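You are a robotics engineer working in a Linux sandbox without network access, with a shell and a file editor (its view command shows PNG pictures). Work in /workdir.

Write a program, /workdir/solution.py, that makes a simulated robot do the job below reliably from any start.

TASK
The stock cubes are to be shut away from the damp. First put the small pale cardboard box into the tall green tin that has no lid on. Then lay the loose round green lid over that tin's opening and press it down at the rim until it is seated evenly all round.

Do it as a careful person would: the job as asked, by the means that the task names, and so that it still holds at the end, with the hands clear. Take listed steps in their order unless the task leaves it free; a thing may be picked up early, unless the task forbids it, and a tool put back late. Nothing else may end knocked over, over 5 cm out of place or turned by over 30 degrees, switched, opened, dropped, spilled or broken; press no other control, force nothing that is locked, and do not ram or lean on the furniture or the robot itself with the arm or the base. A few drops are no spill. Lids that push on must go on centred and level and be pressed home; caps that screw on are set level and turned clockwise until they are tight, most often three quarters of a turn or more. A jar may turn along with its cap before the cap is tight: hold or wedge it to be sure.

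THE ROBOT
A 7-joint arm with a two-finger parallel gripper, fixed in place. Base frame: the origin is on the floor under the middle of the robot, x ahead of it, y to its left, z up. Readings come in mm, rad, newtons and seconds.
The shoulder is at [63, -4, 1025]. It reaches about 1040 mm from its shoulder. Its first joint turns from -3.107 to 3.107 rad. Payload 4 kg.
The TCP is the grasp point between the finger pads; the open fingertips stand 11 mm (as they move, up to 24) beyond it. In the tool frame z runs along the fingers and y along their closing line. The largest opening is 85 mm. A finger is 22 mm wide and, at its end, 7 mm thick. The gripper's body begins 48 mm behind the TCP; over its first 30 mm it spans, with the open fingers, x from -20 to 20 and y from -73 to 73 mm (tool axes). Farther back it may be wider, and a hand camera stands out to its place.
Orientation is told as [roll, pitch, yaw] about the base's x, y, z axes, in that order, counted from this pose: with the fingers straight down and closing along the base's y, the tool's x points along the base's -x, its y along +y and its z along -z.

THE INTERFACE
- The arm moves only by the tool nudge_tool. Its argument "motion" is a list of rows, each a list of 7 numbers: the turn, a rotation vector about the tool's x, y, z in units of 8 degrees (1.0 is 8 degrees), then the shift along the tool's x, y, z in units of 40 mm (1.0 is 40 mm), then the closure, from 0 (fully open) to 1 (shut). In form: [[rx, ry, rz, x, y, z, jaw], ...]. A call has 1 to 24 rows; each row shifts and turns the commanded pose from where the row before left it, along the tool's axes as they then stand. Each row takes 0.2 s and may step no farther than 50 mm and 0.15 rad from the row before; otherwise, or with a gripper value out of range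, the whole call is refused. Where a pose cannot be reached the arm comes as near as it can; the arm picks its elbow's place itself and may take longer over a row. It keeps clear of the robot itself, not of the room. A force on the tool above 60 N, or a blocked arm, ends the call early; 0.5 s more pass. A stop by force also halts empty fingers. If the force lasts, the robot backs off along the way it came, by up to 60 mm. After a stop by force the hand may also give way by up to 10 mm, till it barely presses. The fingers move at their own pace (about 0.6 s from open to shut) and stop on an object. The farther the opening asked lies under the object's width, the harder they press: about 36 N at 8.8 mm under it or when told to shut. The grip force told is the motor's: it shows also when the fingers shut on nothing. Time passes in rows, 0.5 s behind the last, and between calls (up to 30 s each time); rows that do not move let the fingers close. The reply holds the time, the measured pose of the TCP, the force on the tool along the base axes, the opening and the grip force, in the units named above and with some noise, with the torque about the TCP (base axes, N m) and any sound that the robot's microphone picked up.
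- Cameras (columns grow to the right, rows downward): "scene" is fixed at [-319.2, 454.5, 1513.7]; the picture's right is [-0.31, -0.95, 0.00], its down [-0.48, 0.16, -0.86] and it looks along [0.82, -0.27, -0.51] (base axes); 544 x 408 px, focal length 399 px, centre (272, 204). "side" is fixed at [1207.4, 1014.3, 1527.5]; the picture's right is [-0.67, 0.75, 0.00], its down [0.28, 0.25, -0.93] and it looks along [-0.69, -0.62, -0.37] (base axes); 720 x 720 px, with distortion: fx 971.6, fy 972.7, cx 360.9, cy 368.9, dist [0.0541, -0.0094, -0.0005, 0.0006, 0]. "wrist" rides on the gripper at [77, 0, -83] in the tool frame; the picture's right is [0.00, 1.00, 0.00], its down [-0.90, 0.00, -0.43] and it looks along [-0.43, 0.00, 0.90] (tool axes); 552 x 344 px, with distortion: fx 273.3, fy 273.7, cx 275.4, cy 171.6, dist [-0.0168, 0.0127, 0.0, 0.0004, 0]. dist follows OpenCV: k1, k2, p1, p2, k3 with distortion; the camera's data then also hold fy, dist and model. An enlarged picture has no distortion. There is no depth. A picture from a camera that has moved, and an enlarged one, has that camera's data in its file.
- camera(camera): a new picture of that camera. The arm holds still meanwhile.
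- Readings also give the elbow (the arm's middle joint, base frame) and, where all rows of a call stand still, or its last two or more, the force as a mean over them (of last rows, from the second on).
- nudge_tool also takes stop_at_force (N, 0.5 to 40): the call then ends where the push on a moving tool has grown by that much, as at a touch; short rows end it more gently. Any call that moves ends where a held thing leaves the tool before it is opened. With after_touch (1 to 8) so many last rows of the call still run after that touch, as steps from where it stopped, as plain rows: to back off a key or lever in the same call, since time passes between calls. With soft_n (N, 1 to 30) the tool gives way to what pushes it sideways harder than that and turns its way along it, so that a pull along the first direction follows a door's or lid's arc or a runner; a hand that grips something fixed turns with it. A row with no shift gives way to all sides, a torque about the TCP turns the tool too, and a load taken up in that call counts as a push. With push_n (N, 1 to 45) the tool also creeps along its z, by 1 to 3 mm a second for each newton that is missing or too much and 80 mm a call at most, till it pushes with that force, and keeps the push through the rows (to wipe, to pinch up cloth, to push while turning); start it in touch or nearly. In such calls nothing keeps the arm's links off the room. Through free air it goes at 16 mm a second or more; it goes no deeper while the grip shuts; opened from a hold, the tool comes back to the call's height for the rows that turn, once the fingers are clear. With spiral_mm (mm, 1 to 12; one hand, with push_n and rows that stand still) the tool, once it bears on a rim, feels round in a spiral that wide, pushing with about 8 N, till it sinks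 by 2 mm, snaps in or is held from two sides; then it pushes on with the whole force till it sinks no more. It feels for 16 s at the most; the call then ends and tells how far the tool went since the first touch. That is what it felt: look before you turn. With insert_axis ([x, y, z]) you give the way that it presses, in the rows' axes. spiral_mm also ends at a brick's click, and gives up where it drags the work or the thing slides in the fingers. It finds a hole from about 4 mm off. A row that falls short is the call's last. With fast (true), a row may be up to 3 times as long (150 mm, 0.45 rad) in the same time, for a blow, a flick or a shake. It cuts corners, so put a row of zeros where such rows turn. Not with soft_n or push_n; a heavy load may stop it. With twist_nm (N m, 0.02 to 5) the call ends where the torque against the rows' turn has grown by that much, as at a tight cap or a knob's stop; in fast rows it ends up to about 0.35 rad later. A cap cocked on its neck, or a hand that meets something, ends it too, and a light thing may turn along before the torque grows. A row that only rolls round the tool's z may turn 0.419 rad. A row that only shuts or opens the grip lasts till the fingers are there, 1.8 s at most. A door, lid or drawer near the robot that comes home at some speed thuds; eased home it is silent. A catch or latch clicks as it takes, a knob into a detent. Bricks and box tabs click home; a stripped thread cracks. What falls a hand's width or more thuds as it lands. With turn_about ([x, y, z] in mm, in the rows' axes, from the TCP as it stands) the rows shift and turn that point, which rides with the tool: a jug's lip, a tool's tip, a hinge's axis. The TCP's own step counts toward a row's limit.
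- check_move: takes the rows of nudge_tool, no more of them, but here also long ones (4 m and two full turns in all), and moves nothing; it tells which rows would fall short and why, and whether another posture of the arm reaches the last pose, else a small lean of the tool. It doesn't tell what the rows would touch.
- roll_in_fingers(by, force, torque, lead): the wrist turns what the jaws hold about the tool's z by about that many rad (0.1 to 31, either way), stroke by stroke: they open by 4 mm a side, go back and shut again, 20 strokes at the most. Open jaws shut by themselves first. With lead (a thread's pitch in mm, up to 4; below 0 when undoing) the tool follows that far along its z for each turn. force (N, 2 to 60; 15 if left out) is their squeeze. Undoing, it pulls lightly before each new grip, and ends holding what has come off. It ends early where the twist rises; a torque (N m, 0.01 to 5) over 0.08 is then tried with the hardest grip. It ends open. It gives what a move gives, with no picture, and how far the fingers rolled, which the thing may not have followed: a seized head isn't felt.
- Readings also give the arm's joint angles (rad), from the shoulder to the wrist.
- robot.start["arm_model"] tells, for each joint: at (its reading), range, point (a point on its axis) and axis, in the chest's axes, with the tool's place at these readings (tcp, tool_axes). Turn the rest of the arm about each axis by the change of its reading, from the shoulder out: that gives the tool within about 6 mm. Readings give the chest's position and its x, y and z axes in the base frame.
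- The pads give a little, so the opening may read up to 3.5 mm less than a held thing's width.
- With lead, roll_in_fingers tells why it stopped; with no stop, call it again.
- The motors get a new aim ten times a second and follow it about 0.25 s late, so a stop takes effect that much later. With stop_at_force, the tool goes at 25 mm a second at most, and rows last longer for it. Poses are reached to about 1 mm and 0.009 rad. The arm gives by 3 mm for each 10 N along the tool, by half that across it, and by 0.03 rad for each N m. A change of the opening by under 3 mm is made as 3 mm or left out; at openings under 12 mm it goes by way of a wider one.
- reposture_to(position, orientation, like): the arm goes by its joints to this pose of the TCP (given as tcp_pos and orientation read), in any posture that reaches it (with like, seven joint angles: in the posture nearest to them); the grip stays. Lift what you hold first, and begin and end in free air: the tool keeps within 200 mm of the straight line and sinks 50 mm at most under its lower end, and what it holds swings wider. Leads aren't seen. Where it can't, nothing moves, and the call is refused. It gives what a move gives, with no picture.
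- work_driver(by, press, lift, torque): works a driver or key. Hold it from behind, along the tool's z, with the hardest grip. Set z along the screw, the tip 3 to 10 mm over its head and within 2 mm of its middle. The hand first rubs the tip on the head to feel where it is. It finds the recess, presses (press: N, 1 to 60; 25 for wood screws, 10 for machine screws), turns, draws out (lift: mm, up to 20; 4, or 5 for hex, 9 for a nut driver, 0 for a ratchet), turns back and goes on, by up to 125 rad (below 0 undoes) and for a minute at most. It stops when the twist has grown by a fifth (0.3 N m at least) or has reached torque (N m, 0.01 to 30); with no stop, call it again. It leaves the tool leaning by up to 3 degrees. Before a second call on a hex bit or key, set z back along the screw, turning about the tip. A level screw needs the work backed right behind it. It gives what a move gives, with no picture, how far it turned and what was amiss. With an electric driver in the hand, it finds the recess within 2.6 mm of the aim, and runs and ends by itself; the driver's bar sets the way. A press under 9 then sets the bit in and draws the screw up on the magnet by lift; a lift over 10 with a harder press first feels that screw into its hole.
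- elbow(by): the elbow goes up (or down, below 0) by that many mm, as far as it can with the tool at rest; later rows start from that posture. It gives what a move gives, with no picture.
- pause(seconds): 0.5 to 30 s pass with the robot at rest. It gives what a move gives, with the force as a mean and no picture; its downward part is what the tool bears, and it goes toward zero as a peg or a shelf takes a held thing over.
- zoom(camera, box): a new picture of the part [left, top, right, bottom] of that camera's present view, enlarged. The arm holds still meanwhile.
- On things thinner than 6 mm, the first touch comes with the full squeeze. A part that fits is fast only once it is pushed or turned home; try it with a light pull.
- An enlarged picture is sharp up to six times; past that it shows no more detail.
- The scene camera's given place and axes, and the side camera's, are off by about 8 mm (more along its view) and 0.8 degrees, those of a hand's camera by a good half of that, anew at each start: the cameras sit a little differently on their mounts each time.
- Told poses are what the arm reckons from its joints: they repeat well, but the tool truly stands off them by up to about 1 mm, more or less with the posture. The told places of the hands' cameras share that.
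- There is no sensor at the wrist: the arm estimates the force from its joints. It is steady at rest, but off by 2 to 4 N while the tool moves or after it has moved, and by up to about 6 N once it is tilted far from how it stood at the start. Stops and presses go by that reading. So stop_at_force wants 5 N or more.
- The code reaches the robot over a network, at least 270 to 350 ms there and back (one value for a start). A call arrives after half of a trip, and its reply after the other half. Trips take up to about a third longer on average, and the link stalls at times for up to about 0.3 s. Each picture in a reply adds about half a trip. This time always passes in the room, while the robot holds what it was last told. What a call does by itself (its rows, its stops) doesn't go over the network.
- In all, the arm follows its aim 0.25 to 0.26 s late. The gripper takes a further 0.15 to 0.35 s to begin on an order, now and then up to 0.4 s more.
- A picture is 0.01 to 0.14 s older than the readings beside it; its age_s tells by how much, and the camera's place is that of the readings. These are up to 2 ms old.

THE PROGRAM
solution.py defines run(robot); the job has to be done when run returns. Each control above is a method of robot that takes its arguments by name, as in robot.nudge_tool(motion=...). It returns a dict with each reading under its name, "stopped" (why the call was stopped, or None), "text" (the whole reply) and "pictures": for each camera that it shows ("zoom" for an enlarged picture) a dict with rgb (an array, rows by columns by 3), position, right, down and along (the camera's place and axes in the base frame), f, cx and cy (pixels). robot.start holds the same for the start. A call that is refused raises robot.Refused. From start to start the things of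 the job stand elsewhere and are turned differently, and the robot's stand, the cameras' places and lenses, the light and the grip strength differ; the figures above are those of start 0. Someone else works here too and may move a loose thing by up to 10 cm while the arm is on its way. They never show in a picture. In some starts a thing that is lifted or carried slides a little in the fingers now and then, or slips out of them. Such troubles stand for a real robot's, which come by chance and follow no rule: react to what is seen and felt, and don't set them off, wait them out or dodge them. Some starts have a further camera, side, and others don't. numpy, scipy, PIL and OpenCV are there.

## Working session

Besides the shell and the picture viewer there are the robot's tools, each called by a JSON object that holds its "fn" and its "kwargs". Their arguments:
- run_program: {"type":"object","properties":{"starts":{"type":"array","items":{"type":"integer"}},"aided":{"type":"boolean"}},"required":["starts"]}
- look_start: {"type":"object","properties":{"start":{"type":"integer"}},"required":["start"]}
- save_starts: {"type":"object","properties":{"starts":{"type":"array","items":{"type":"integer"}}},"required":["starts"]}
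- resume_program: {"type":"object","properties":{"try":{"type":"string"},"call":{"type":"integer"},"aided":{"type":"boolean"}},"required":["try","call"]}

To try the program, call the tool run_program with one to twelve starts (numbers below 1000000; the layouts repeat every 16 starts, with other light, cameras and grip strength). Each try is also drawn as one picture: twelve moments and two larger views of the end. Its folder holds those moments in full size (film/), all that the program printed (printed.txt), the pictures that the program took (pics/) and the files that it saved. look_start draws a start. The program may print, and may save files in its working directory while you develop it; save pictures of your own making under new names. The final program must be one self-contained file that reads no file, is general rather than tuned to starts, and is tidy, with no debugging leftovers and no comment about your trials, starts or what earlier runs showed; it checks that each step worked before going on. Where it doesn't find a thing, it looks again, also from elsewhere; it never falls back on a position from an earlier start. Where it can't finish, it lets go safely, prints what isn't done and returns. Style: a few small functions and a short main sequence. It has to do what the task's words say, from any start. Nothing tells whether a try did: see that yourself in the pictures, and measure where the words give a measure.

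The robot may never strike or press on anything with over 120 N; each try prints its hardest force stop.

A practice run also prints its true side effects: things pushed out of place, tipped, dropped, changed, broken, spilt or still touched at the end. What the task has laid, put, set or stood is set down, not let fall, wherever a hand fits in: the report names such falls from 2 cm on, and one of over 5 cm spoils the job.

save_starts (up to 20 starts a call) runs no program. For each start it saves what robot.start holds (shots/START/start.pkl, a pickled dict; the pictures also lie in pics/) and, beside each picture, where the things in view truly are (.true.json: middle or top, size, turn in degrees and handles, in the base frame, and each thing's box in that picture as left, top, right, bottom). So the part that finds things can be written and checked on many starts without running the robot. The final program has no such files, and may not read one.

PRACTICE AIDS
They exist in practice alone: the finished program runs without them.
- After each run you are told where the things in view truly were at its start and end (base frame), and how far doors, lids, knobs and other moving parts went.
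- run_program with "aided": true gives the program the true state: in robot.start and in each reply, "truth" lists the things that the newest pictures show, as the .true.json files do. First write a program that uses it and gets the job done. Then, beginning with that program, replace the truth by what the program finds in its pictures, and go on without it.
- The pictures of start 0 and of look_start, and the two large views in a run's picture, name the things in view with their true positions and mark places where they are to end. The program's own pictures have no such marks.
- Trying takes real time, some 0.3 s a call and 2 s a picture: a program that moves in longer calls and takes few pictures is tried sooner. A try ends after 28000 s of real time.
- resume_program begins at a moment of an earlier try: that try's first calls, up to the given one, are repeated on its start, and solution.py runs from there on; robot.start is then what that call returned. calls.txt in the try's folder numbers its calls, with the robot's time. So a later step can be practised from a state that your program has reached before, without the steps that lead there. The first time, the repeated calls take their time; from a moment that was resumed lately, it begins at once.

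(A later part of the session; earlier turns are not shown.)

```bash
cd /workdir; grep -n '^\[' runs/007_start12/printed.txt | head -2; sed -n 1,4p runs/007_start12/calls.txt; mkdir -p src; cat > src/00_head.py <<'EOF'
"""Put the stock cube box into the open tin, lay the lid on and press it home.

Lengths are in mm, angles in rad, places in the base frame.
"""
from collections import namedtuple
from itertools import product

import cv2
import numpy as np
from scipy import ndimage, optimize
from scipy.spatial.transform import Rotation

# The things.
TABLE = 720.0
TIN_HALF, TIN_CORNER, TIN_TOP = 119.0, 20.0, TABLE + 348.0
HOLE_RADIUS, NECK_DEPTH = 81.3, 9.0
LID_RADIUS, LID_HEIGHT, RIM_RADIUS = 86.0, 8.5, 82.0
BOX_SIZES = ((88.0, 24.0, 72.0), (88.0, 72.0, 24.0), (72.0, 24.0, 88.0))  # on edge, flat, on end

# The robot.
SHOULDER = np.array([60.0, 0.0, 1025.0])
UPPER_ARM, FOREARM, HAND_LENGTH = 420.0, 314.0, 309.5
FULL_GAP, FINGERTIP = 85.0, 24.0
UP = np.array([0.0, 0.0, 1.0])
FINGERS_DOWN = np.diag([-1.0, 1.0, -1.0])
CRUISE = TIN_TOP + 90.0


class Trouble(Exception):
    """A step did not work."""


EOF
cat > src/10_motion.py <<'EOF'
# ---------------------------------------------------------------- moving

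def turn(vector):
    return Rotation.from_rotvec(vector).as_matrix()


def heading(angle):
    return np.array([np.cos(angle), np.sin(angle), 0.0])


def bearing(point):
    return np.arctan2(point[1] - SHOULDER[1], point[0] - SHOULDER[0])


def at_height(point, z):
    return np.array([point[0], point[1], z])


def tool_axes(yaw, tilt=(0.0, 0.0, 0.0)):
    return turn(tilt) @ turn(yaw * UP) @ FINGERS_DOWN


def yaw_and_tilt(axes):
    side = np.cross(axes[:, 2], UP)
    tilt = side / np.sinc(np.arccos(np.clip(-axes[2, 2], -1, 1)) / np.pi)
    level = turn(-tilt) @ axes
    return np.arctan2(-level[1, 0], -level[0, 0]), tilt


def in_reach(point, axes):
    """Whether the arm, elbow up, gets there with some room left in its elbow and wrist."""
    wrist = point - HAND_LENGTH * axes[:, 2] - SHOULDER
    span = np.linalg.norm(wrist)
    if not 300 < span < 718:
        return False
    bend = np.arccos((span ** 2 + FOREARM ** 2 - UPPER_ARM ** 2) / (2 * span * FOREARM))
    slope = np.arcsin(wrist[2] / span) - bend
    forearm = np.cos(slope) * heading(bearing(wrist + SHOULDER)) + np.sin(slope) * UP
    return forearm @ axes[:, 2] > np.cos(1.93)


def leaned(point, axes, distance=0.0):
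    """The axes, leaned outward just enough to hold the tool that distance short of the point."""
    hinge = heading(bearing(point) - np.pi / 2)
    for lean in np.arange(0.0, 1.0, 0.01):
        result = turn(lean * hinge) @ axes
        if in_reach(point - distance * result[:, 2], result):
            return result
    raise Trouble("a place is out of reach")


class Arm:
    """The robot with its newest readings and the sounds heard so far."""

    def __init__(self, robot):
        self.robot, self.state, self.jaw, self.sounds = robot, robot.start, 0.0, ""
        self.mount = np.zeros(6)

    def call(self, control, **arguments):
        reply = getattr(self.robot, control)(**arguments)
        self.state = {**self.state, **reply}
        self.sounds += "".join(line for line in reply["text"].splitlines() if line.startswith("heard"))
        return reply

    @property
    def tcp(self):
        return np.array(self.state["tcp_pos"], float)

    @property
    def axes(self):
        return Rotation.from_euler("xyz", self.state["orientation"]).as_matrix() @ FINGERS_DOWN

    def follow(self, poses, step=40.0, **options):
        """Go through the poses in rows of at most step; tells why it stopped, if it did."""
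        rows, point, axes = [], self.tcp, self.axes
        for goal, goal_axes in poses:
            spin, shift = Rotation.from_matrix(axes.T @ goal_axes).as_rotvec(), goal - point
            count = int(max(np.linalg.norm(shift) / step, np.linalg.norm(spin) / 0.13)) + 1
            for _ in range(count):
                rows.append([*np.degrees(spin / count) / 8, *(axes.T @ shift / count / 40), self.jaw])
                axes = axes @ turn(spin / count)
            point = goal
        for first in range(0, len(rows), 24):
            reply = self.call("nudge_tool", motion=np.array(rows[first:first + 24]).tolist(), **options)
            if reply["stopped"] or "out of reach" in reply["text"]:
                return reply["stopped"] or "out of reach"
        return None

    def way_to(self, goal, axes, step):
        """Poses along the straight line, turning the way that the last joint allows."""
        (yaw, tilt), (end_yaw, end_tilt) = yaw_and_tilt(self.axes), yaw_and_tilt(axes)
        wound = bearing(self.tcp) + self.state["joint angles"][6] - np.pi
        yaw += 2 * np.pi * np.round((wound - yaw) / (2 * np.pi))
        end_yaw = bearing(goal) - (bearing(goal) - end_yaw) % (2 * np.pi)
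        angle = np.hypot(end_yaw - yaw, np.linalg.norm(end_tilt - tilt))
        count = int(max(np.linalg.norm(goal - self.tcp) / step, angle / 0.11)) + 1
        for share in np.arange(1, count + 1) / count:
            point = self.tcp + share * (goal - self.tcp)
            yield point, leaned(point, tool_axes(yaw + share * (end_yaw - yaw), tilt + share * (end_tilt - tilt)))

    def move(self, goal, axes=None, step=40.0):
        """Go through free air and make sure of having got there."""
        axes = self.axes if axes is None else axes
        for _ in range(3):
            stopped = self.follow(list(self.way_to(goal, axes, step)), step)
            if stopped and stopped != "out of reach":
                raise Trouble(stopped)
            if abs(self.state["joint angles"][2]) > 0.5:
                self.call("elbow", by=100)
            if np.linalg.norm(self.tcp - goal) < 5:
                return
        raise Trouble("the arm did not get where it was sent")

    def travel(self, goal, axes):
        """Rise, cross above everything on the table and come down."""
        if self.tcp[2] < CRUISE - 10:
            self.move(at_height(self.tcp, CRUISE))
        self.move(at_height(goal, max(goal[2], CRUISE)), axes)
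        if goal[2] < CRUISE:
            self.move(goal, axes)

    def grip(self, gap):
        self.jaw = 1 - gap / FULL_GAP
        return self.call("nudge_tool", motion=[[0, 0, 0, 0, 0, 0, self.jaw]] * 4)["finger_gap"]

    def aim(self, target, distance, yaw):
        """Point the hand, and with it its camera, at the target from that distance."""
        axes = leaned(target, tool_axes(yaw), distance)
        self.travel(target - distance * axes[:, 2], axes)

    def look(self, camera="wrist"):
        picture = self.call("camera", camera=camera)["pictures"][camera]
        return remounted(picture, self.mount) if camera == "wrist" else picture


EOF
cat > dev/spy.py <<'EOF'


import pickle as _pk
class _Spy:
    def __init__(s, r): s.r = r; s.start = r.start; s.Refused = r.Refused; s.n = 0; s.log = open('log.txt', 'w'); s.dump(r.start, 'start')
    def dump(s, l, name):
        if l.get('pictures'): _pk.dump({k: v for k, v in l.items() if k != 'arm_model'}, open('p%03d.pkl' % s.n, 'wb'))
    def __getattr__(s, n):
        def f(**k):
            l = getattr(s.r, n)(**k); s.n += 1
            import sys
            fr = sys._getframe(1); names = []
            while fr and fr.f_code.co_name != '_run': names.append(fr.f_code.co_name); fr = fr.f_back
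            extra = [x[:110] for x in l['text'].split('\n') if x.startswith(('heard', 'out of'))]
            tr = [(t['name'].split()[-1], t['centre'], t['yaw'], t['tilt']) for t in l.get('truth', []) if 'rice' not in t['name']] if l.get('pictures') else ''
            l['where'] = '/'.join(names[:0:-1])
            print(s.n, l.get('time'), l['where'], n, {a: (b if a != 'motion' else len(b)) for a, b in k.items()}, l.get('tcp_pos'), l.get('orientation'), 'F', l.get('force'), 'gap', l.get('finger_gap'), 'J', l.get('joint angles'), (l['stopped'] or '')[:70], extra or '', tr, file=s.log, flush=True)
            s.dump(l, n)
            return l
        return f
_main = run
def _run(robot):
    global _log
    spy = _Spy(robot); _log = spy.log
    return _main(spy)
def note(*a): print('   #', *a, file=_log, flush=True)
run = _run
EOF
cat > dev/collect.py <<'EOF'
def remounted(p, m): return p
def run(robot):
    arm = Arm(robot)
    tin = at_height([t for t in robot.start['truth'] if 'tin' in t['name'] and 'lid' not in t['name']][0]['centre'], TIN_TOP)
    az = bearing(tin)
    rels = (-1.0, -2.4, -3.9, -5.2)
    if robot.start['joint angles'][6] < 0: rels = rels[::-1]
    for rel, dist in zip(rels, (150, 100, 150, 100)):
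        arm.aim(tin, dist, az + rel); arm.look()
    side = heading(az + np.pi / 2)
    p = at_height(tin - 280 * side + 60 * heading(az), TABLE)
    arm.aim(p, 470, bearing(p) - np.pi); arm.look()
    box = [t for t in arm.state['truth'] if 'box' in t['name']][0]
    c = np.array(box['centre']); yaw = np.radians(box['yaw'])
    if heading(yaw) @ (c - tin) > 0: yaw += np.pi
    if np.cos(yaw - bearing(c)) > 0.95: yaw += np.pi
    arm.aim(c, 420, yaw); arm.look()
    if np.linalg.norm((c - tin)[:2]) > 250:
        arm.aim(c, 150, yaw); arm.look()
    p = at_height(tin + 280 * side + 60 * heading(az), TABLE)
    arm.aim(p, 470, bearing(p) - np.pi / 2); arm.look()
    c = np.array([t for t in arm.state['truth'] if 'lid' in t['name']][0]['centre'])
    arm.aim(c, 130, bearing(c) - np.pi / 2); arm.look()
EOF
cat src/00_head.py src/10_motion.py dev/collect.py dev/spy.py > solution.py
```

```text
3:[1.276, 0.431, 0.093, 1.037, -0.038, 1.676, 1.602] 5.3
1 1.8 s nudge_tool
2 4.1 s nudge_tool
3 5.3 s elbow
4 7.9 s nudge_tool
```

{"fn": "run_program", "kwargs": {"starts": [16,25,27], "aided": true}}

```text
start 16: the program crashed; ended at 44 s after 18 calls; force stops 0; side effects: none; picture: runs/026_start16/film.png
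truly, at the start (base frame, mm): stock cube box middle [550.0, 127.0, 756.0], turned -119.0 degrees; stained cracker tin middle [482.0, 329.0, 895.0], turned -65.0 degrees
truly, at the end (base frame, mm): stock cube box middle [550.0, 127.0, 756.0], turned -119.0 degrees; stained cracker tin middle [482.0, 329.0, 895.0], turned -65.0 degrees
Traceback (most recent call last):
  File "solution.py", line 215, in _run
    return _main(spy)
  File "solution.py", line 189, in run
    c = np.array([t for t in arm.state['truth'] if 'lid' in t['name']][0]['centre'])
                 ~~~~~~~~~~~~~~~~~~~~~~~~~~~~~~~~~~~~~~~~~~~~~~~~~~~~~^^^
IndexError: list index out of range

start 25: the program crashed; ended at 29 s after 16 calls; force stops 0; side effects: none; picture: runs/026_start25/film.png
truly, at the start (base frame, mm): stock cube box middle [798.0, 116.0, 756.0], turned -28.0 degrees; stained cracker tin middle [566.0, 330.0, 895.0], turned -54.0 degrees
truly, at the end (base frame, mm): stock cube box middle [798.0, 116.0, 756.0], turned -28.0 degrees; stained cracker tin middle [566.0, 330.0, 895.0], turned -54.0 degrees; dial middle [969.0, 233.0, 768.0], turned to 0.0 degrees (shut 0.0, open 355.0); kitchen timer middle [969.0, 233.0, 737.0], turned 145.0 degrees; drying rice cake middle [793.0, 375.0, 727.0], turned -56.0 degrees; drying rice cake middle [751.0, 417.0, 728.0], turned 59.0 degrees; drying rice cake middle [841.0, 414.0, 728.0], turned -167.0 degrees; drying rice cake middle [794.0, 461.0, 727.0], turned -147.0 degrees; drying rice cake middle [707.0, 461.0, 727.0], turned -159.0 degrees; drying rice cake middle [881.0, 460.0, 727.0], turned 175.0 degrees; drying rice cake middle [750.0, 501.0, 727.0], turned -150.0 degrees; kitchen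 scale middle [1174.0, 127.0, 729.0], turned 135.0 degrees; drying rice cake middle [836.0, 505.0, 727.0], turned -3.0 degrees
truly, parts that move: dial turns from 0 (shut) to 355 (open) degrees: 0 at the start, 0 to 0 on the way, 0 at the end
Traceback (most recent call last):
  File "solution.py", line 215, in _run
    return _main(spy)
  File "solution.py", line 186, in run
    arm.aim(c, 150, yaw); arm.look()
                          ~~~~~~~~^^
  File "solution.py", line 164, in look
    picture = self.call("camera", camera=camera)["pictures"][camera]
              ~~~~~~~~~^^^^^^^^^^^^^^^^^^^^^^^^^
  File "solution.py", line 92, in call
    reply = getattr(self.robot, control)(**arguments)
  File "solution.py", line 205, in f
    tr = [(t['name'].split()[-1], t['centre'], t['yaw'], t['tilt']) for t in l.get('truth', []) if 'rice' not in t['name']] if l.get('pictures') else ''
                                               ~^^^^^^^
KeyError: 'yaw'

start 27: the program crashed; ended at 33 s after 17 calls; force stops 0; side effects: none; picture: runs/026_start27/film.png
truly, at the start (base frame, mm): stock cube box middle [716.0, 1.0, 756.0], turned -83.0 degrees; stained cracker tin middle [595.0, 293.0, 895.0], turned -60.0 degrees
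truly, at the end (base frame, mm): stock cube box middle [716.0, 1.0, 756.0], turned -83.0 degrees; stained cracker tin middle [595.0, 293.0, 895.0], turned -60.0 degrees; dial middle [969.0, 233.0, 768.0], turned to 0.0 degrees (shut 0.0, open 355.0); kitchen timer middle [969.0, 233.0, 737.0], turned 145.0 degrees; drying rice cake middle [793.0, 375.0, 727.0], turned -56.0 degrees
truly, parts that move: dial turns from 0 (shut) to 355 (open) degrees: 0 at the start, 0 to 0 on the way, 0 at the end
Traceback (most recent call last):
  File "solution.py", line 215, in _run
    return _main(spy)
  File "solution.py", line 186, in run
    arm.aim(c, 150, yaw); arm.look()
                          ~~~~~~~~^^
  File "solution.py", line 164, in look
    picture = self.call("camera", camera=camera)["pictures"][camera]
              ~~~~~~~~~^^^^^^^^^^^^^^^^^^^^^^^^^
  File "solution.py", line 92, in call
    reply = getattr(self.robot, control)(**arguments)
  File "solution.py", line 205, in f
    tr = [(t['name'].split()[-1], t['centre'], t['yaw'], t['tilt']) for t in l.get('truth', []) if 'rice' not in t['name']] if l.get('pictures') else ''
                                               ~^^^^^^^
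KeyError: 'yaw'
```

```bash
cd /workdir; cut -c1-260 runs/*_start25/log.txt | sed 's/ F \[[^]]*\] gap [0-9.]*//; s/nudge_tool//' | cut -c1-190
```

```text
1 2.9 run/aim/travel/move/follow  {'motion': 11} [542.7, 314.2, 1214.4] [0.155, -0.101, -0.428] J [0.641, 0.613, 0.237, 0.464, -0.164, 1.888, 2.199]   
2 None run/look camera {'camera': 'wrist'} None None F None gap None J None   [('box', [798.0, 116.0, 756.0], -28.0, 0), ('tin', [566.0, 330.0, 895.0], -54.0, 1)]
3 6.8 run/aim/travel/move/follow  {'motion': 13} [556.8, 324.1, 1168.3] [0.075, 0.084, -1.82] J [0.682, 0.707, 0.445, 0.45, -0.328, 1.902, 0.838]   
4 None run/look camera {'camera': 'wrist'} None None F None gap None J None   [('box', [798.0, 116.0, 756.0], -28.0, 0), ('tin', [566.0, 330.0, 895.0], -54.0, 1)]
5 11.0 run/aim/travel/move/follow  {'motion': 14} [542.3, 315.2, 1214.7] [-0.131, 0.143, 2.946] J [0.768, 0.623, 0.675, 0.496, -0.461, 1.901, -0.614]   
6 12.8 run/aim/travel/move elbow {'by': 100} [542.3, 315.1, 1214.9] [-0.131, 0.143, 2.95] J [0.672, 0.604, 0.328, 0.487, -0.218, 1.874, -0.688]  ['out of reach, approached as far as the arm 
7 None run/look camera {'camera': 'wrist'} None None F None gap None J None   [('box', [798.0, 116.0, 756.0], -28.0, 0), ('tin', [566.0, 330.0, 895.0], -54.0, 1)]
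8 16.5 run/aim/travel/move/follow  {'motion': 12} [557.0, 323.2, 1167.2] [-0.094, -0.054, 1.665] J [0.688, 0.709, 0.473, 0.454, -0.351, 1.904, -1.95]   
9 None run/look camera {'camera': 'wrist'} None None F None gap None J None   [('box', [798.0, 116.0, 756.0], -28.0, 0), ('tin', [566.0, 330.0, 895.0], -54.0, 1)]
10 21.0 run/aim/travel/move/follow  {'motion': 16} [668.3, 110.5, 1178.8] [0.002, 0.223, -2.958] J [0.241, 0.668, 0.23, 0.494, -0.168, 1.765, 0.058]   
11 None run/look camera {'camera': 'wrist'} None None F None gap None J None   [('box', [798.0, 116.0, 756.0], -28.0, 0), ('tin', [566.0, 330.0, 895.0], -54.0, 1)]
12 23.7 run/aim/travel/move/follow  {'motion': 7} [695.1, 99.7, 1163.9] [-0.152, 0.192, 2.63] J [0.225, 0.724, 0.309, 0.447, -0.243, 1.742, -0.585]   
13 None run/look camera {'camera': 'wrist'} None None F None gap None J None   [('box', [798.0, 116.0, 756.0], -28.0, 0), ('tin', [566.0, 330.0, 895.0], -54.0, 1)]
14 25.7 run/aim/travel/move/follow  {'motion': 3} [780.2, 113.6, 1157.7] [-0.291, 0.373, 2.604] J [0.225, 0.771, 0.3, 0.456, -0.251, 1.461, -0.572]   
15 28.1 run/aim/travel/move/follow  {'motion': 7} [780.9, 113.4, 905.0] [-0.075, 0.099, 2.646] J [0.218, 1.108, 0.311, 0.471, -0.288, 1.456, -0.569]   
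```

```bash
cd /workdir && ls -la . src dev runs | head -100 && cat src/00_head.py src/10_motion.py
```

```text
.:
total 17236
drwxr-xr-x  8 agent agent    4096 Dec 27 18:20 .
drwxr-xr-x 22 root  root     4096 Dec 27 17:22 ..
drwxr-xr-x  2 agent agent    4096 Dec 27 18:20 dev
-rw-r--r--  1 agent agent  896535 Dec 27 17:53 m.png
-rw-r--r--  1 agent agent 1121600 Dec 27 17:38 m2.png
-rw-r--r--  1 agent agent 3038154 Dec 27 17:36 m_scene0.png
-rw-r--r--  1 agent agent 3011257 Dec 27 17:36 m_scene1.png
-rw-r--r--  1 agent agent 2256569 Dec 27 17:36 m_side0.png
-rw-r--r--  1 agent agent 2395835 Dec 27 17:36 m_side1.png
-rw-r--r--  1 agent agent 2377362 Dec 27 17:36 m_wrist0.png
-rw-r--r--  1 agent agent 2494708 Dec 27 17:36 m_wrist1.png
drwxr-xr-x  2 agent agent    4096 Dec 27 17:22 pics
drwxr-xr-x 29 agent agent    4096 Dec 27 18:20 runs
drwxr-xr-x 18 agent agent    4096 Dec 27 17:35 shots
-rw-r--r--  1 agent agent    9130 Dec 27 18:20 solution.py
drwxr-xr-x  2 agent agent    4096 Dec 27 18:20 src
drwxr-xr-x  3 agent agent    4096 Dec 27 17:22 start0

dev:
total 108
drwxr-xr-x 2 agent agent 4096 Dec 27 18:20 .
drwxr-xr-x 8 agent agent 4096 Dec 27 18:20 ..
-rw-r--r-- 1 agent agent 5870 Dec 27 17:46 base.py
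-rw-r--r-- 1 agent agent 1177 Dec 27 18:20 collect.py
-rw-r--r-- 1 agent agent  932 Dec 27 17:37 e1.py
-rw-r--r-- 1 agent agent  993 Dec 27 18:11 e10.py
-rw-r--r-- 1 agent agent 1128 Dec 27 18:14 e11.py
-rw-r--r-- 1 agent agent  979 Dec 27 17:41 e2.py
-rw-r--r-- 1 agent agent 1165 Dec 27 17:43 e3.py
-rw-r--r-- 1 agent agent  902 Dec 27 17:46 e4.py
-rw-r--r-- 1 agent agent 1048 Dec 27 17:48 e5.py
-rw-r--r-- 1 agent agent  903 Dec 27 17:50 e6.py
-rw-r--r-- 1 agent agent 1040 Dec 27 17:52 e7.py
-rw-r--r-- 1 agent agent 1009 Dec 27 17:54 e8.py
-rw-r--r-- 1 agent agent 1122 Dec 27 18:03 e9.py
-rw-r--r-- 1 agent agent 1274 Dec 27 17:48 lidfit.py
-rw-r--r-- 1 agent agent 1514 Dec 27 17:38 m1.py
-rw-r--r-- 1 agent agent 1055 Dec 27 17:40 m2.py
-rw-r--r-- 1 agent agent 1991 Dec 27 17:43 m3.py
-rw-r--r-- 1 agent agent 1234 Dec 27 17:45 m4.py
-rw-r--r-- 1 agent agent  166 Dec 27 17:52 mk.sh
-rw-r--r-- 1 agent agent  608 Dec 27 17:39 mont.py
-rw-r--r-- 1 agent agent  466 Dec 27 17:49 side12.py
-rw-r--r-- 1 agent agent 1425 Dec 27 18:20 spy.py
-rw-r--r-- 1 agent agent  833 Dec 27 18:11 track.py
-rw-r--r-- 1 agent agent   63 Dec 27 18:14 var.sh

runs:
total 116
drwxr-xr-x 29 agent agent 4096 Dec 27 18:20 .
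drwxr-xr-x  8 agent agent 4096 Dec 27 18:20 ..
drwxr-xr-x  3 agent agent 4096 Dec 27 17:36 002_start1
drwxr-xr-x  4 agent agent 4096 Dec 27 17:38 003_start12
drwxr-xr-x  4 agent agent 4096 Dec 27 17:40 004_start12
drwxr-xr-x  4 agent agent 4096 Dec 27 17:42 005_start12
drwxr-xr-x  4 agent agent 4096 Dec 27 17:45 006_start12
drwxr-xr-x  4 agent agent 4096 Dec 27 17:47 007_start12
drwxr-xr-x  4 agent agent 4096 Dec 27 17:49 008_start12
drwxr-xr-x  4 agent agent 4096 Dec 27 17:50 009_start12
drwxr-xr-x  4 agent agent 4096 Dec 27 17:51 010_start12
drwxr-xr-x  4 agent agent 4096 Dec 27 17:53 011_start12
drwxr-xr-x  4 agent agent 4096 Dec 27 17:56 012_start12
drwxr-xr-x  4 agent agent 4096 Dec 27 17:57 013_start12
drwxr-xr-x  4 agent agent 4096 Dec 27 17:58 014_start12
drwxr-xr-x  4 agent agent 4096 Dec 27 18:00 015_start12
drwxr-xr-x  4 agent agent 4096 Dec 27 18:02 016_start12
drwxr-xr-x  3 agent agent 4096 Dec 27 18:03 017_start12
drwxr-xr-x  3 agent agent 4096 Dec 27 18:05 018_start12
drwxr-xr-x  3 agent agent 4096 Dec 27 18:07 019_start12
drwxr-xr-x  3 agent agent 4096 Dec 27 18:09 020_start12
drwxr-xr-x  4 agent agent 4096 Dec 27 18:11 021_start12
drwxr-xr-x  4 agent agent 4096 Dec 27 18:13 022_start12
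drwxr-xr-x  3 agent agent 4096 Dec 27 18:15 023_start12
drwxr-xr-x  3 agent agent 4096 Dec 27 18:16 024_start12
drwxr-xr-x  3 agent agent 4096 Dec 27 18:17 025_start12
drwxr-xr-x  4 agent agent 4096 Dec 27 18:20 026_start16
drwxr-xr-x  4 agent agent 4096 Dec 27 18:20 026_start25
drwxr-xr-x  4 agent agent 4096 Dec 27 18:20 026_start27

src:
total 20
drwxr-xr-x 2 agent agent 4096 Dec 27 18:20 .
drwxr-xr-x 8 agent agent 4096 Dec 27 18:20 ..
-rw-r--r-- 1 agent agent  896 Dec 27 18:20 00_head.py
-rw-r--r-- 1 agent agent 5632 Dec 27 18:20 10_motion.py
"""Put the stock cube box into the open tin, lay the lid on and press it home.

Lengths are in mm, angles in rad, places in the base frame.
"""
from collections import namedtuple
from itertools import product

import cv2
import numpy as np
from scipy import ndimage, optimize
from scipy.spatial.transform import Rotation

# The things.
TABLE = 720.0
TIN_HALF, TIN_CORNER, TIN_TOP = 119.0, 20.0, TABLE + 348.0
HOLE_RADIUS, NECK_DEPTH = 81.3, 9.0
LID_RADIUS, LID_HEIGHT, RIM_RADIUS = 86.0, 8.5, 82.0
BOX_SIZES = ((88.0, 24.0, 72.0), (88.0, 72.0, 24.0), (72.0, 24.0, 88.0))  # on edge, flat, on end

# The robot.
SHOULDER = np.array([60.0, 0.0, 1025.0])
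UPPER_ARM, FOREARM, HAND_LENGTH = 420.0, 314.0, 309.5
FULL_GAP, FINGERTIP = 85.0, 24.0
UP = np.array([0.0, 0.0, 1.0])
FINGERS_DOWN = np.diag([-1.0, 1.0, -1.0])
CRUISE = TIN_TOP + 90.0


class Trouble(Exception):
    """A step did not work."""


# ---------------------------------------------------------------- moving

def turn(vector):
    return Rotation.from_rotvec(vector).as_matrix()


def heading(angle):
    return np.array([np.cos(angle), np.sin(angle), 0.0])


def bearing(point):
    return np.arctan2(point[1] - SHOULDER[1], point[0] - SHOULDER[0])


def at_height(point, z):
    return np.array([point[0], point[1], z])


def tool_axes(yaw, tilt=(0.0, 0.0, 0.0)):
    return turn(tilt) @ turn(yaw * UP) @ FINGERS_DOWN


def yaw_and_tilt(axes):
    side = np.cross(axes[:, 2], UP)
    tilt = side / np.sinc(np.arccos(np.clip(-axes[2, 2], -1, 1)) / np.pi)
    level = turn(-tilt) @ axes
    return np.arctan2(-level[1, 0], -level[0, 0]), tilt


def in_reach(point, axes):
    """Whether the arm, elbow up, gets there with some room left in its elbow and wrist."""
    wrist = point - HAND_LENGTH * axes[:, 2] - SHOULDER
    span = np.linalg.norm(wrist)
    if not 300 < span < 718:
        return False
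    bend = np.arccos((span ** 2 + FOREARM ** 2 - UPPER_ARM ** 2) / (2 * span * FOREARM))
    slope = np.arcsin(wrist[2] / span) - bend
    forearm = np.cos(slope) * heading(bearing(wrist + SHOULDER)) + np.sin(slope) * UP
    return forearm @ axes[:, 2] > np.cos(1.93)


def leaned(point, axes, distance=0.0):
    """The axes, leaned outward just enough to hold the tool that distance short of the point."""
    hinge = heading(bearing(point) - np.pi / 2)
    for lean in np.arange(0.0, 1.0, 0.01):
        result = turn(lean * hinge) @ axes
        if in_reach(point - distance * result[:, 2], result):
            return result
    raise Trouble("a place is out of reach")


class Arm:
    """The robot with its newest readings and the sounds heard so far."""

    def __init__(self, robot):
        self.robot, self.state, self.jaw, self.sounds = robot, robot.start, 0.0, ""
        self.mount = np.zeros(6)

    def call(self, control, **arguments):
        reply = getattr(self.robot, control)(**arguments)
        self.state = {**self.state, **reply}
        self.sounds += "".join(line for line in reply["text"].splitlines() if line.startswith("heard"))
        return reply

    @property
    def tcp(self):
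        return np.array(self.state["tcp_pos"], float)

    @property
    def axes(self):
        return Rotation.from_euler("xyz", self.state["orientation"]).as_matrix() @ FINGERS_DOWN

    def follow(self, poses, step=40.0, **options):
        """Go through the poses in rows of at most step; tells why it stopped, if it did."""
        rows, point, axes = [], self.tcp, self.axes
        for goal, goal_axes in poses:
            spin, shift = Rotation.from_matrix(axes.T @ goal_axes).as_rotvec(), goal - point
            count = int(max(np.linalg.norm(shift) / step, np.linalg.norm(spin) / 0.13)) + 1
            for _ in range(count):
                rows.append([*np.degrees(spin / count) / 8, *(axes.T @ shift / count / 40), self.jaw])
                axes = axes @ turn(spin / count)
            point = goal
        for first in range(0, len(rows), 24):
            reply = self.call("nudge_tool", motion=np.array(rows[first:first + 24]).tolist(), **options)
            if reply["stopped"] or "out of reach" in reply["text"]:
                return reply["stopped"] or "out of reach"
        return None

    def way_to(self, goal, axes, step):
        """Poses along the straight line, turning the way that the last joint allows."""
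        (yaw, tilt), (end_yaw, end_tilt) = yaw_and_tilt(self.axes), yaw_and_tilt(axes)
        wound = bearing(self.tcp) + self.state["joint angles"][6] - np.pi
        yaw += 2 * np.pi * np.round((wound - yaw) / (2 * np.pi))
        end_yaw = bearing(goal) - (bearing(goal) - end_yaw) % (2 * np.pi)
        angle = np.hypot(end_yaw - yaw, np.linalg.norm(end_tilt - tilt))
        count = int(max(np.linalg.norm(goal - self.tcp) / step, angle / 0.11)) + 1
        for share in np.arange(1, count + 1) / count:
            point = self.tcp + share * (goal - self.tcp)
            yield point, leaned(point, tool_axes(yaw + share * (end_yaw - yaw), tilt + share * (end_tilt - tilt)))

    def move(self, goal, axes=None, step=40.0):
        """Go through free air and make sure of having got there."""
        axes = self.axes if axes is None else axes
        for _ in range(3):
            stopped = self.follow(list(self.way_to(goal, axes, step)), step)
            if stopped and stopped != "out of reach":
                raise Trouble(stopped)
            if abs(self.state["joint angles"][2]) > 0.5:
                self.call("elbow", by=100)
            if np.linalg.norm(self.tcp - goal) < 5:
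                return
        raise Trouble("the arm did not get where it was sent")

    def travel(self, goal, axes):
        """Rise, cross above everything on the table and come down."""
        if self.tcp[2] < CRUISE - 10:
            self.move(at_height(self.tcp, CRUISE))
        self.move(at_height(goal, max(goal[2], CRUISE)), axes)
        if goal[2] < CRUISE:
            self.move(goal, axes)

    def grip(self, gap):
        self.jaw = 1 - gap / FULL_GAP
        return self.call("nudge_tool", motion=[[0, 0, 0, 0, 0, 0, self.jaw]] * 4)["finger_gap"]

    def aim(self, target, distance, yaw):
        """Point the hand, and with it its camera, at the target from that distance."""
        axes = leaned(target, tool_axes(yaw), distance)
        self.travel(target - distance * axes[:, 2], axes)

    def look(self, camera="wrist"):
        picture = self.call("camera", camera=camera)["pictures"][camera]
        return remounted(picture, self.mount) if camera == "wrist" else picture
```

```bash
cd /workdir && cat dev/spy.py dev/collect.py dev/base.py dev/lidfit.py dev/mont.py
```

```text
import pickle as _pk
class _Spy:
    def __init__(s, r): s.r = r; s.start = r.start; s.Refused = r.Refused; s.n = 0; s.log = open('log.txt', 'w'); s.dump(r.start, 'start')
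    def dump(s, l, name):
        if l.get('pictures'): _pk.dump({k: v for k, v in l.items() if k != 'arm_model'}, open('p%03d.pkl' % s.n, 'wb'))
    def __getattr__(s, n):
        def f(**k):
            l = getattr(s.r, n)(**k); s.n += 1
            import sys
            fr = sys._getframe(1); names = []
            while fr and fr.f_code.co_name != '_run': names.append(fr.f_code.co_name); fr = fr.f_back
            extra = [x[:110] for x in l['text'].split('\n') if x.startswith(('heard', 'out of'))]
            tr = [(t['name'].split()[-1], t['centre'], t['yaw'], t['tilt']) for t in l.get('truth', []) if 'rice' not in t['name']] if l.get('pictures') else ''
            l['where'] = '/'.join(names[:0:-1])
            print(s.n, l.get('time'), l['where'], n, {a: (b if a != 'motion' else len(b)) for a, b in k.items()}, l.get('tcp_pos'), l.get('orientation'), 'F', l.get('force'), 'gap', l.get('finger_gap'), 'J', l.get('joint angles'), (l['stopped'] or '')[:70], extra or '', tr, file=s.log, flush=True)
            s.dump(l, n)
            return l
        return f
_main = run
def _run(robot):
    global _log
    spy = _Spy(robot); _log = spy.log
    return _main(spy)
def note(*a): print('   #', *a, file=_log, flush=True)
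run = _run
def remounted(p, m): return p
def run(robot):
    arm = Arm(robot)
    tin = at_height([t for t in robot.start['truth'] if 'tin' in t['name'] and 'lid' not in t['name']][0]['centre'], TIN_TOP)
    az = bearing(tin)
    rels = (-1.0, -2.4, -3.9, -5.2)
    if robot.start['joint angles'][6] < 0: rels = rels[::-1]
    for rel, dist in zip(rels, (150, 100, 150, 100)):
        arm.aim(tin, dist, az + rel); arm.look()
    side = heading(az + np.pi / 2)
    p = at_height(tin - 280 * side + 60 * heading(az), TABLE)
    arm.aim(p, 470, bearing(p) - np.pi); arm.look()
    box = [t for t in arm.state['truth'] if 'box' in t['name']][0]
    c = np.array(box['centre']); yaw = np.radians(box['yaw'])
    if heading(yaw) @ (c - tin) > 0: yaw += np.pi
    if np.cos(yaw - bearing(c)) > 0.95: yaw += np.pi
    arm.aim(c, 420, yaw); arm.look()
    if np.linalg.norm((c - tin)[:2]) > 250:
        arm.aim(c, 150, yaw); arm.look()
    p = at_height(tin + 280 * side + 60 * heading(az), TABLE)
    arm.aim(p, 470, bearing(p) - np.pi / 2); arm.look()
    c = np.array([t for t in arm.state['truth'] if 'lid' in t['name']][0]['centre'])
    arm.aim(c, 130, bearing(c) - np.pi / 2); arm.look()
import numpy as np, cv2, pickle
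from scipy.spatial.transform import Rotation as Rot
DOWN = np.diag([-1.0, 1.0, -1.0])
def rot(yaw, pitch=0, roll=0):
    return Rot.from_euler('xyz', [roll, pitch, yaw]).as_matrix() @ DOWN
class Arm:
    def __init__(s, robot):
        s.r = robot; s.last = robot.start; s.jaw = 0.0; s.n = 0
    @property
    def p(s): return np.array(s.last['tcp_pos'], float)
    @property
    def R(s): return Rot.from_euler('xyz', s.last['orientation']).as_matrix() @ DOWN
    def rows(s, p, R, step=40, turn=0.13, p0=None, R0=None):
        p0 = s.p if p0 is None else p0; R0 = s.R if R0 is None else R0
        w = Rot.from_matrix(R0.T @ R).as_rotvec(); d = np.array(p, float) - p0
        n = max(1, int(np.ceil(max(np.linalg.norm(d) / step, np.linalg.norm(w) / turn))))
        out = []
        for i in range(n):
            Ri = R0 @ Rot.from_rotvec(w * i / n).as_matrix()
            out.append([*np.degrees(w / n) / 8, *(Ri.T @ d / n / 40), s.jaw])
        return [[float(x) for x in r] for r in out]
    def send(s, rows, **kw):
        for i in range(0, len(rows), 24):
            s.last = s.r.nudge_tool(motion=rows[i:i + 24], **kw)
            if s.last['stopped']: break
        return s.last
    def go(s, p, R=None, step=40, turn=0.13, **kw):
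        R = s.R if R is None else R
        s.send(s.rows(p, R, step, turn), **kw)
        l = s.last
        print('go', np.round(p, 1), '->', l['tcp_pos'], l['orientation'], 'F', l['force'], 'T', l['torque'], 'gap', l['finger_gap'], l['grip_force'], l['stopped'], 'J', l['joint angles'], 't', l['time'])
        return l
    def grip(s, gap, n=4):
        s.jaw = float(np.clip(1 - gap / 85, 0, 1))
        l = s.send([[0, 0, 0, 0, 0, 0, s.jaw]] * n)
        print('grip', gap, l['finger_gap'], l['grip_force'], l['tcp_pos'], 'F', l['force'])
        return l
    def keep(s, name, pic):
        pic = dict(pic); pic['tcp'] = s.p; pic['R'] = s.R
        pickle.dump(pic, open(f'{name}.pkl', 'wb'))
        cv2.imwrite(f'{name}.png', pic['rgb'][:, :, ::-1])
        return pic
    def snap(s, name, cam='wrist'):
        r = s.r.camera(camera=cam)
        if 'tcp_pos' in r: s.last = r
        return s.keep(name, r['pictures'][cam])
    def zoom(s, name, cam, P, half):
        c = s.r.start['pictures'][cam]
        u = project(c, P)[0]; h = half * c['f'] / ((np.array(P) - c['position']) @ c['along'])
        H, W = c['rgb'].shape[:2]
        box = [int(max(0, u[0] - h)), int(max(0, u[1] - h)), int(min(W, u[0] + h)), int(min(H, u[1] + h))]
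        r = s.r.zoom(camera=cam, box=box)
        return s.keep(name, r['pictures']['zoom'])
def project(c, P):
    d = np.atleast_2d(np.array(P, float)) - c['position']
    z = d @ c['along']; x = d @ c['right'] / z; y = d @ c['down'] / z
    k1, k2, p1, p2, k3 = c.get('dist', np.zeros(5))
    r2 = x * x + y * y; k = 1 + k1 * r2 + k2 * r2 ** 2 + k3 * r2 ** 3
    xd = x * k + 2 * p1 * x * y + p2 * (r2 + 2 * x * x); yd = y * k + p1 * (r2 + 2 * y * y) + 2 * p2 * x * y
    return np.c_[c['cx'] + c['f'] * xd, c['cy'] + c.get('fy', c['f']) * yd]
def ray(c, uv):
    uv = np.atleast_2d(np.array(uv, float))
    K = np.array([[c['f'], 0, c['cx']], [0, c.get('fy', c['f']), c['cy']], [0, 0, 1]])
    n = cv2.undistortPoints(uv[:, None], K, np.array(c.get('dist', np.zeros(5)), float))[:, 0]
    return n[:, :1] * c['right'] + n[:, 1:] * c['down'] + c['along']
def onz(c, uv, z):
    r = ray(c, uv); return c['position'] + r * ((z - c['position'][2]) / r[:, 2:])
def truth(robot, name):
    return [t for t in robot.start['truth'] if name in t['name']][0]
def azim(p): return np.arctan2(p[1], p[0] - 60)
def travel(a, p, yaw, lean=0.0, step=45):
    """yaw taken in the range that joint 7 allows; lean = outward lean"""
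    p = np.array(p, float)
    def full(p, yaw, lean):
        az = azim(p)
        return Rot.from_rotvec(lean * np.array([np.sin(az), -np.cos(az), 0])).as_matrix() @ rot(yaw)
    yaw = azim(p) + (yaw - azim(p)) % (2 * np.pi) - 2 * np.pi
    y0 = a.last['orientation'][2]; guess = azim(a.p) + a.last['joint angles'][6] - np.pi
    y0 += 2 * np.pi * np.round((guess - y0) / (2 * np.pi))
    az = azim(a.p); l0 = np.arcsin(a.R[:2, 2] @ [np.cos(az), np.sin(az)])
    n = max(1, int(np.ceil(max(np.linalg.norm(p - a.p) / step, np.hypot(yaw - y0, lean - l0) / 0.13))))
    rows = []; p0, R0 = a.p, a.R
    for i in range(1, n + 1):
        t = i / n; pi = a.p + t * (p - a.p); Ri = full(pi, y0 + t * (yaw - y0), l0 + t * (lean - l0))
        rows += a.rows(pi, Ri, 50, 0.149, p0, R0); p0, R0 = pi, Ri
    l = a.send(rows)
    print('travel', np.round(p, 1), '->', l['tcp_pos'], l['orientation'], 'F', l['force'], l['stopped'], 'J', l['joint angles'], 't', l['time'])

def probe(a, name, depth=20, step=0.8, f=6):
    l = a.send(a.rows(a.p - [0, 0, depth], a.R, step), stop_at_force=f)
    t = [x for x in l['text'].split('\n') if 'heard' in x]
    p = a.r.pause(seconds=0.5); a.last = p
    print('probe', name, l['tcp_pos'], l['force'], l['stopped'], t, '| rest', p['tcp_pos'], p['force'], p['torque'])
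def fixcam(c, x):
    A = np.array([c['right'], c['down'], c['along']]).T
    A2 = A @ Rot.from_rotvec(x[3:6]).as_matrix()
    return dict(c, position=c['position'] + A @ np.array(x[:3]), right=A2[:, 0], down=A2[:, 1], along=A2[:, 2])
def need_lean(p):
    r = np.hypot(p[0] - 60, p[1])
    for lean in np.arange(0, 0.8, 0.01):
        dr, dz = r - 309.5 * np.sin(lean), p[2] + 309.5 * np.cos(lean) - 1025
        d = np.hypot(dr, dz)
        if d < 720 and np.arctan2(dz, dr) - np.arccos((d * d + 314 ** 2 - 420 ** 2) / (628 * d)) + np.pi / 2 - lean < 1.96:
            return lean
    return 0.8
def must(a, p):
    assert np.linalg.norm(a.p - p) < 5, ('short', a.p, p)
def showtruth(a):
    print('   truth', [(t['name'], t['centre'], t['yaw'], t['tilt'], t['size']) for t in a.last.get('truth', []) if 'lid' in t['name']])
from scipy.optimize import least_squares
X12=[0,1.5,-5.5,*np.radians([.14,.41,.2])]
def outline(c):
    im=cv2.GaussianBlur(c['rgb'].astype(np.float32),(0,0),0.8)
    m=((im[...,1]-im[...,0])>5).astype(np.uint8)
    dark=cv2.dilate((im.max(2)<70).astype(np.uint8),np.ones((7,7)))
    ct=max(cv2.findContours(m,cv2.RETR_EXTERNAL,cv2.CHAIN_APPROX_NONE)[0],key=cv2.contourArea)[:,0]
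    ok=(ct[:,0]>2)&(ct[:,1]>2)&(ct[:,0]<549)&(ct[:,1]<341)&(dark[ct[:,1],ct[:,0]]==0)
    return ct[ok].astype(float)
def lidpose(c,side,zg,X=X12,r=86):
    e=outline(c); c2=fixcam(c,X); R=c['R']
    o=(c2['position']-c['tcp'])@R; d=ray(c2,e)@R
    def nrm(x):
        n=np.array([np.tan(x[3]),np.tan(x[4]),1]); return n/np.linalg.norm(n)
    def res(x):
        n=nrm(x)
        t=((x[:3]-o)@n)/(d@n); P=o+d*t[:,None]
        return np.r_[(np.linalg.norm(P-x[:3],axis=1)-r)*273/t, np.full(20,(np.array([0,0,zg])-x[:3])@n)]
    best=min((least_squares(res,[x0,side*81*np.cos(a),zg+81*np.sin(a),0,-side*a],loss='cauchy') for a in (0,.15,.3) for x0 in (-10,10)),key=lambda s:s.cost)
    print('lidpose',best.x[:3].round(1),np.degrees(best.x[3:]).round(1),np.median(abs(best.fun)).round(2))
    return best.x[:3],nrm(best.x)
def heard(l): return [x for x in l['text'].split('\n') if 'heard' in x]
import sys,cv2,numpy as np
d,cols,w=sys.argv[1],int(sys.argv[2]),int(sys.argv[3])
ims=[]
for n in sys.argv[4:]:
    im=cv2.imread(f'{d}/{n}.png' if not n.endswith('.png') else n)
    if im is None: continue
    im=cv2.resize(im,(w,int(im.shape[0]*w/im.shape[1])),interpolation=cv2.INTER_AREA); cv2.putText(im,n[-28:],(3,14),0,0.5,(0,0,255),1); ims.append(im)
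rows=[]
for i in range(0,len(ims),cols):
    r=ims[i:i+cols]; h=max(x.shape[0] for x in r)
    row=np.zeros((h,w*cols,3),np.uint8)
    for j,x in enumerate(r): row[:x.shape[0],j*w:(j+1)*w]=x
    rows.append(row)
cv2.imwrite('m.png',np.vstack(rows))
```

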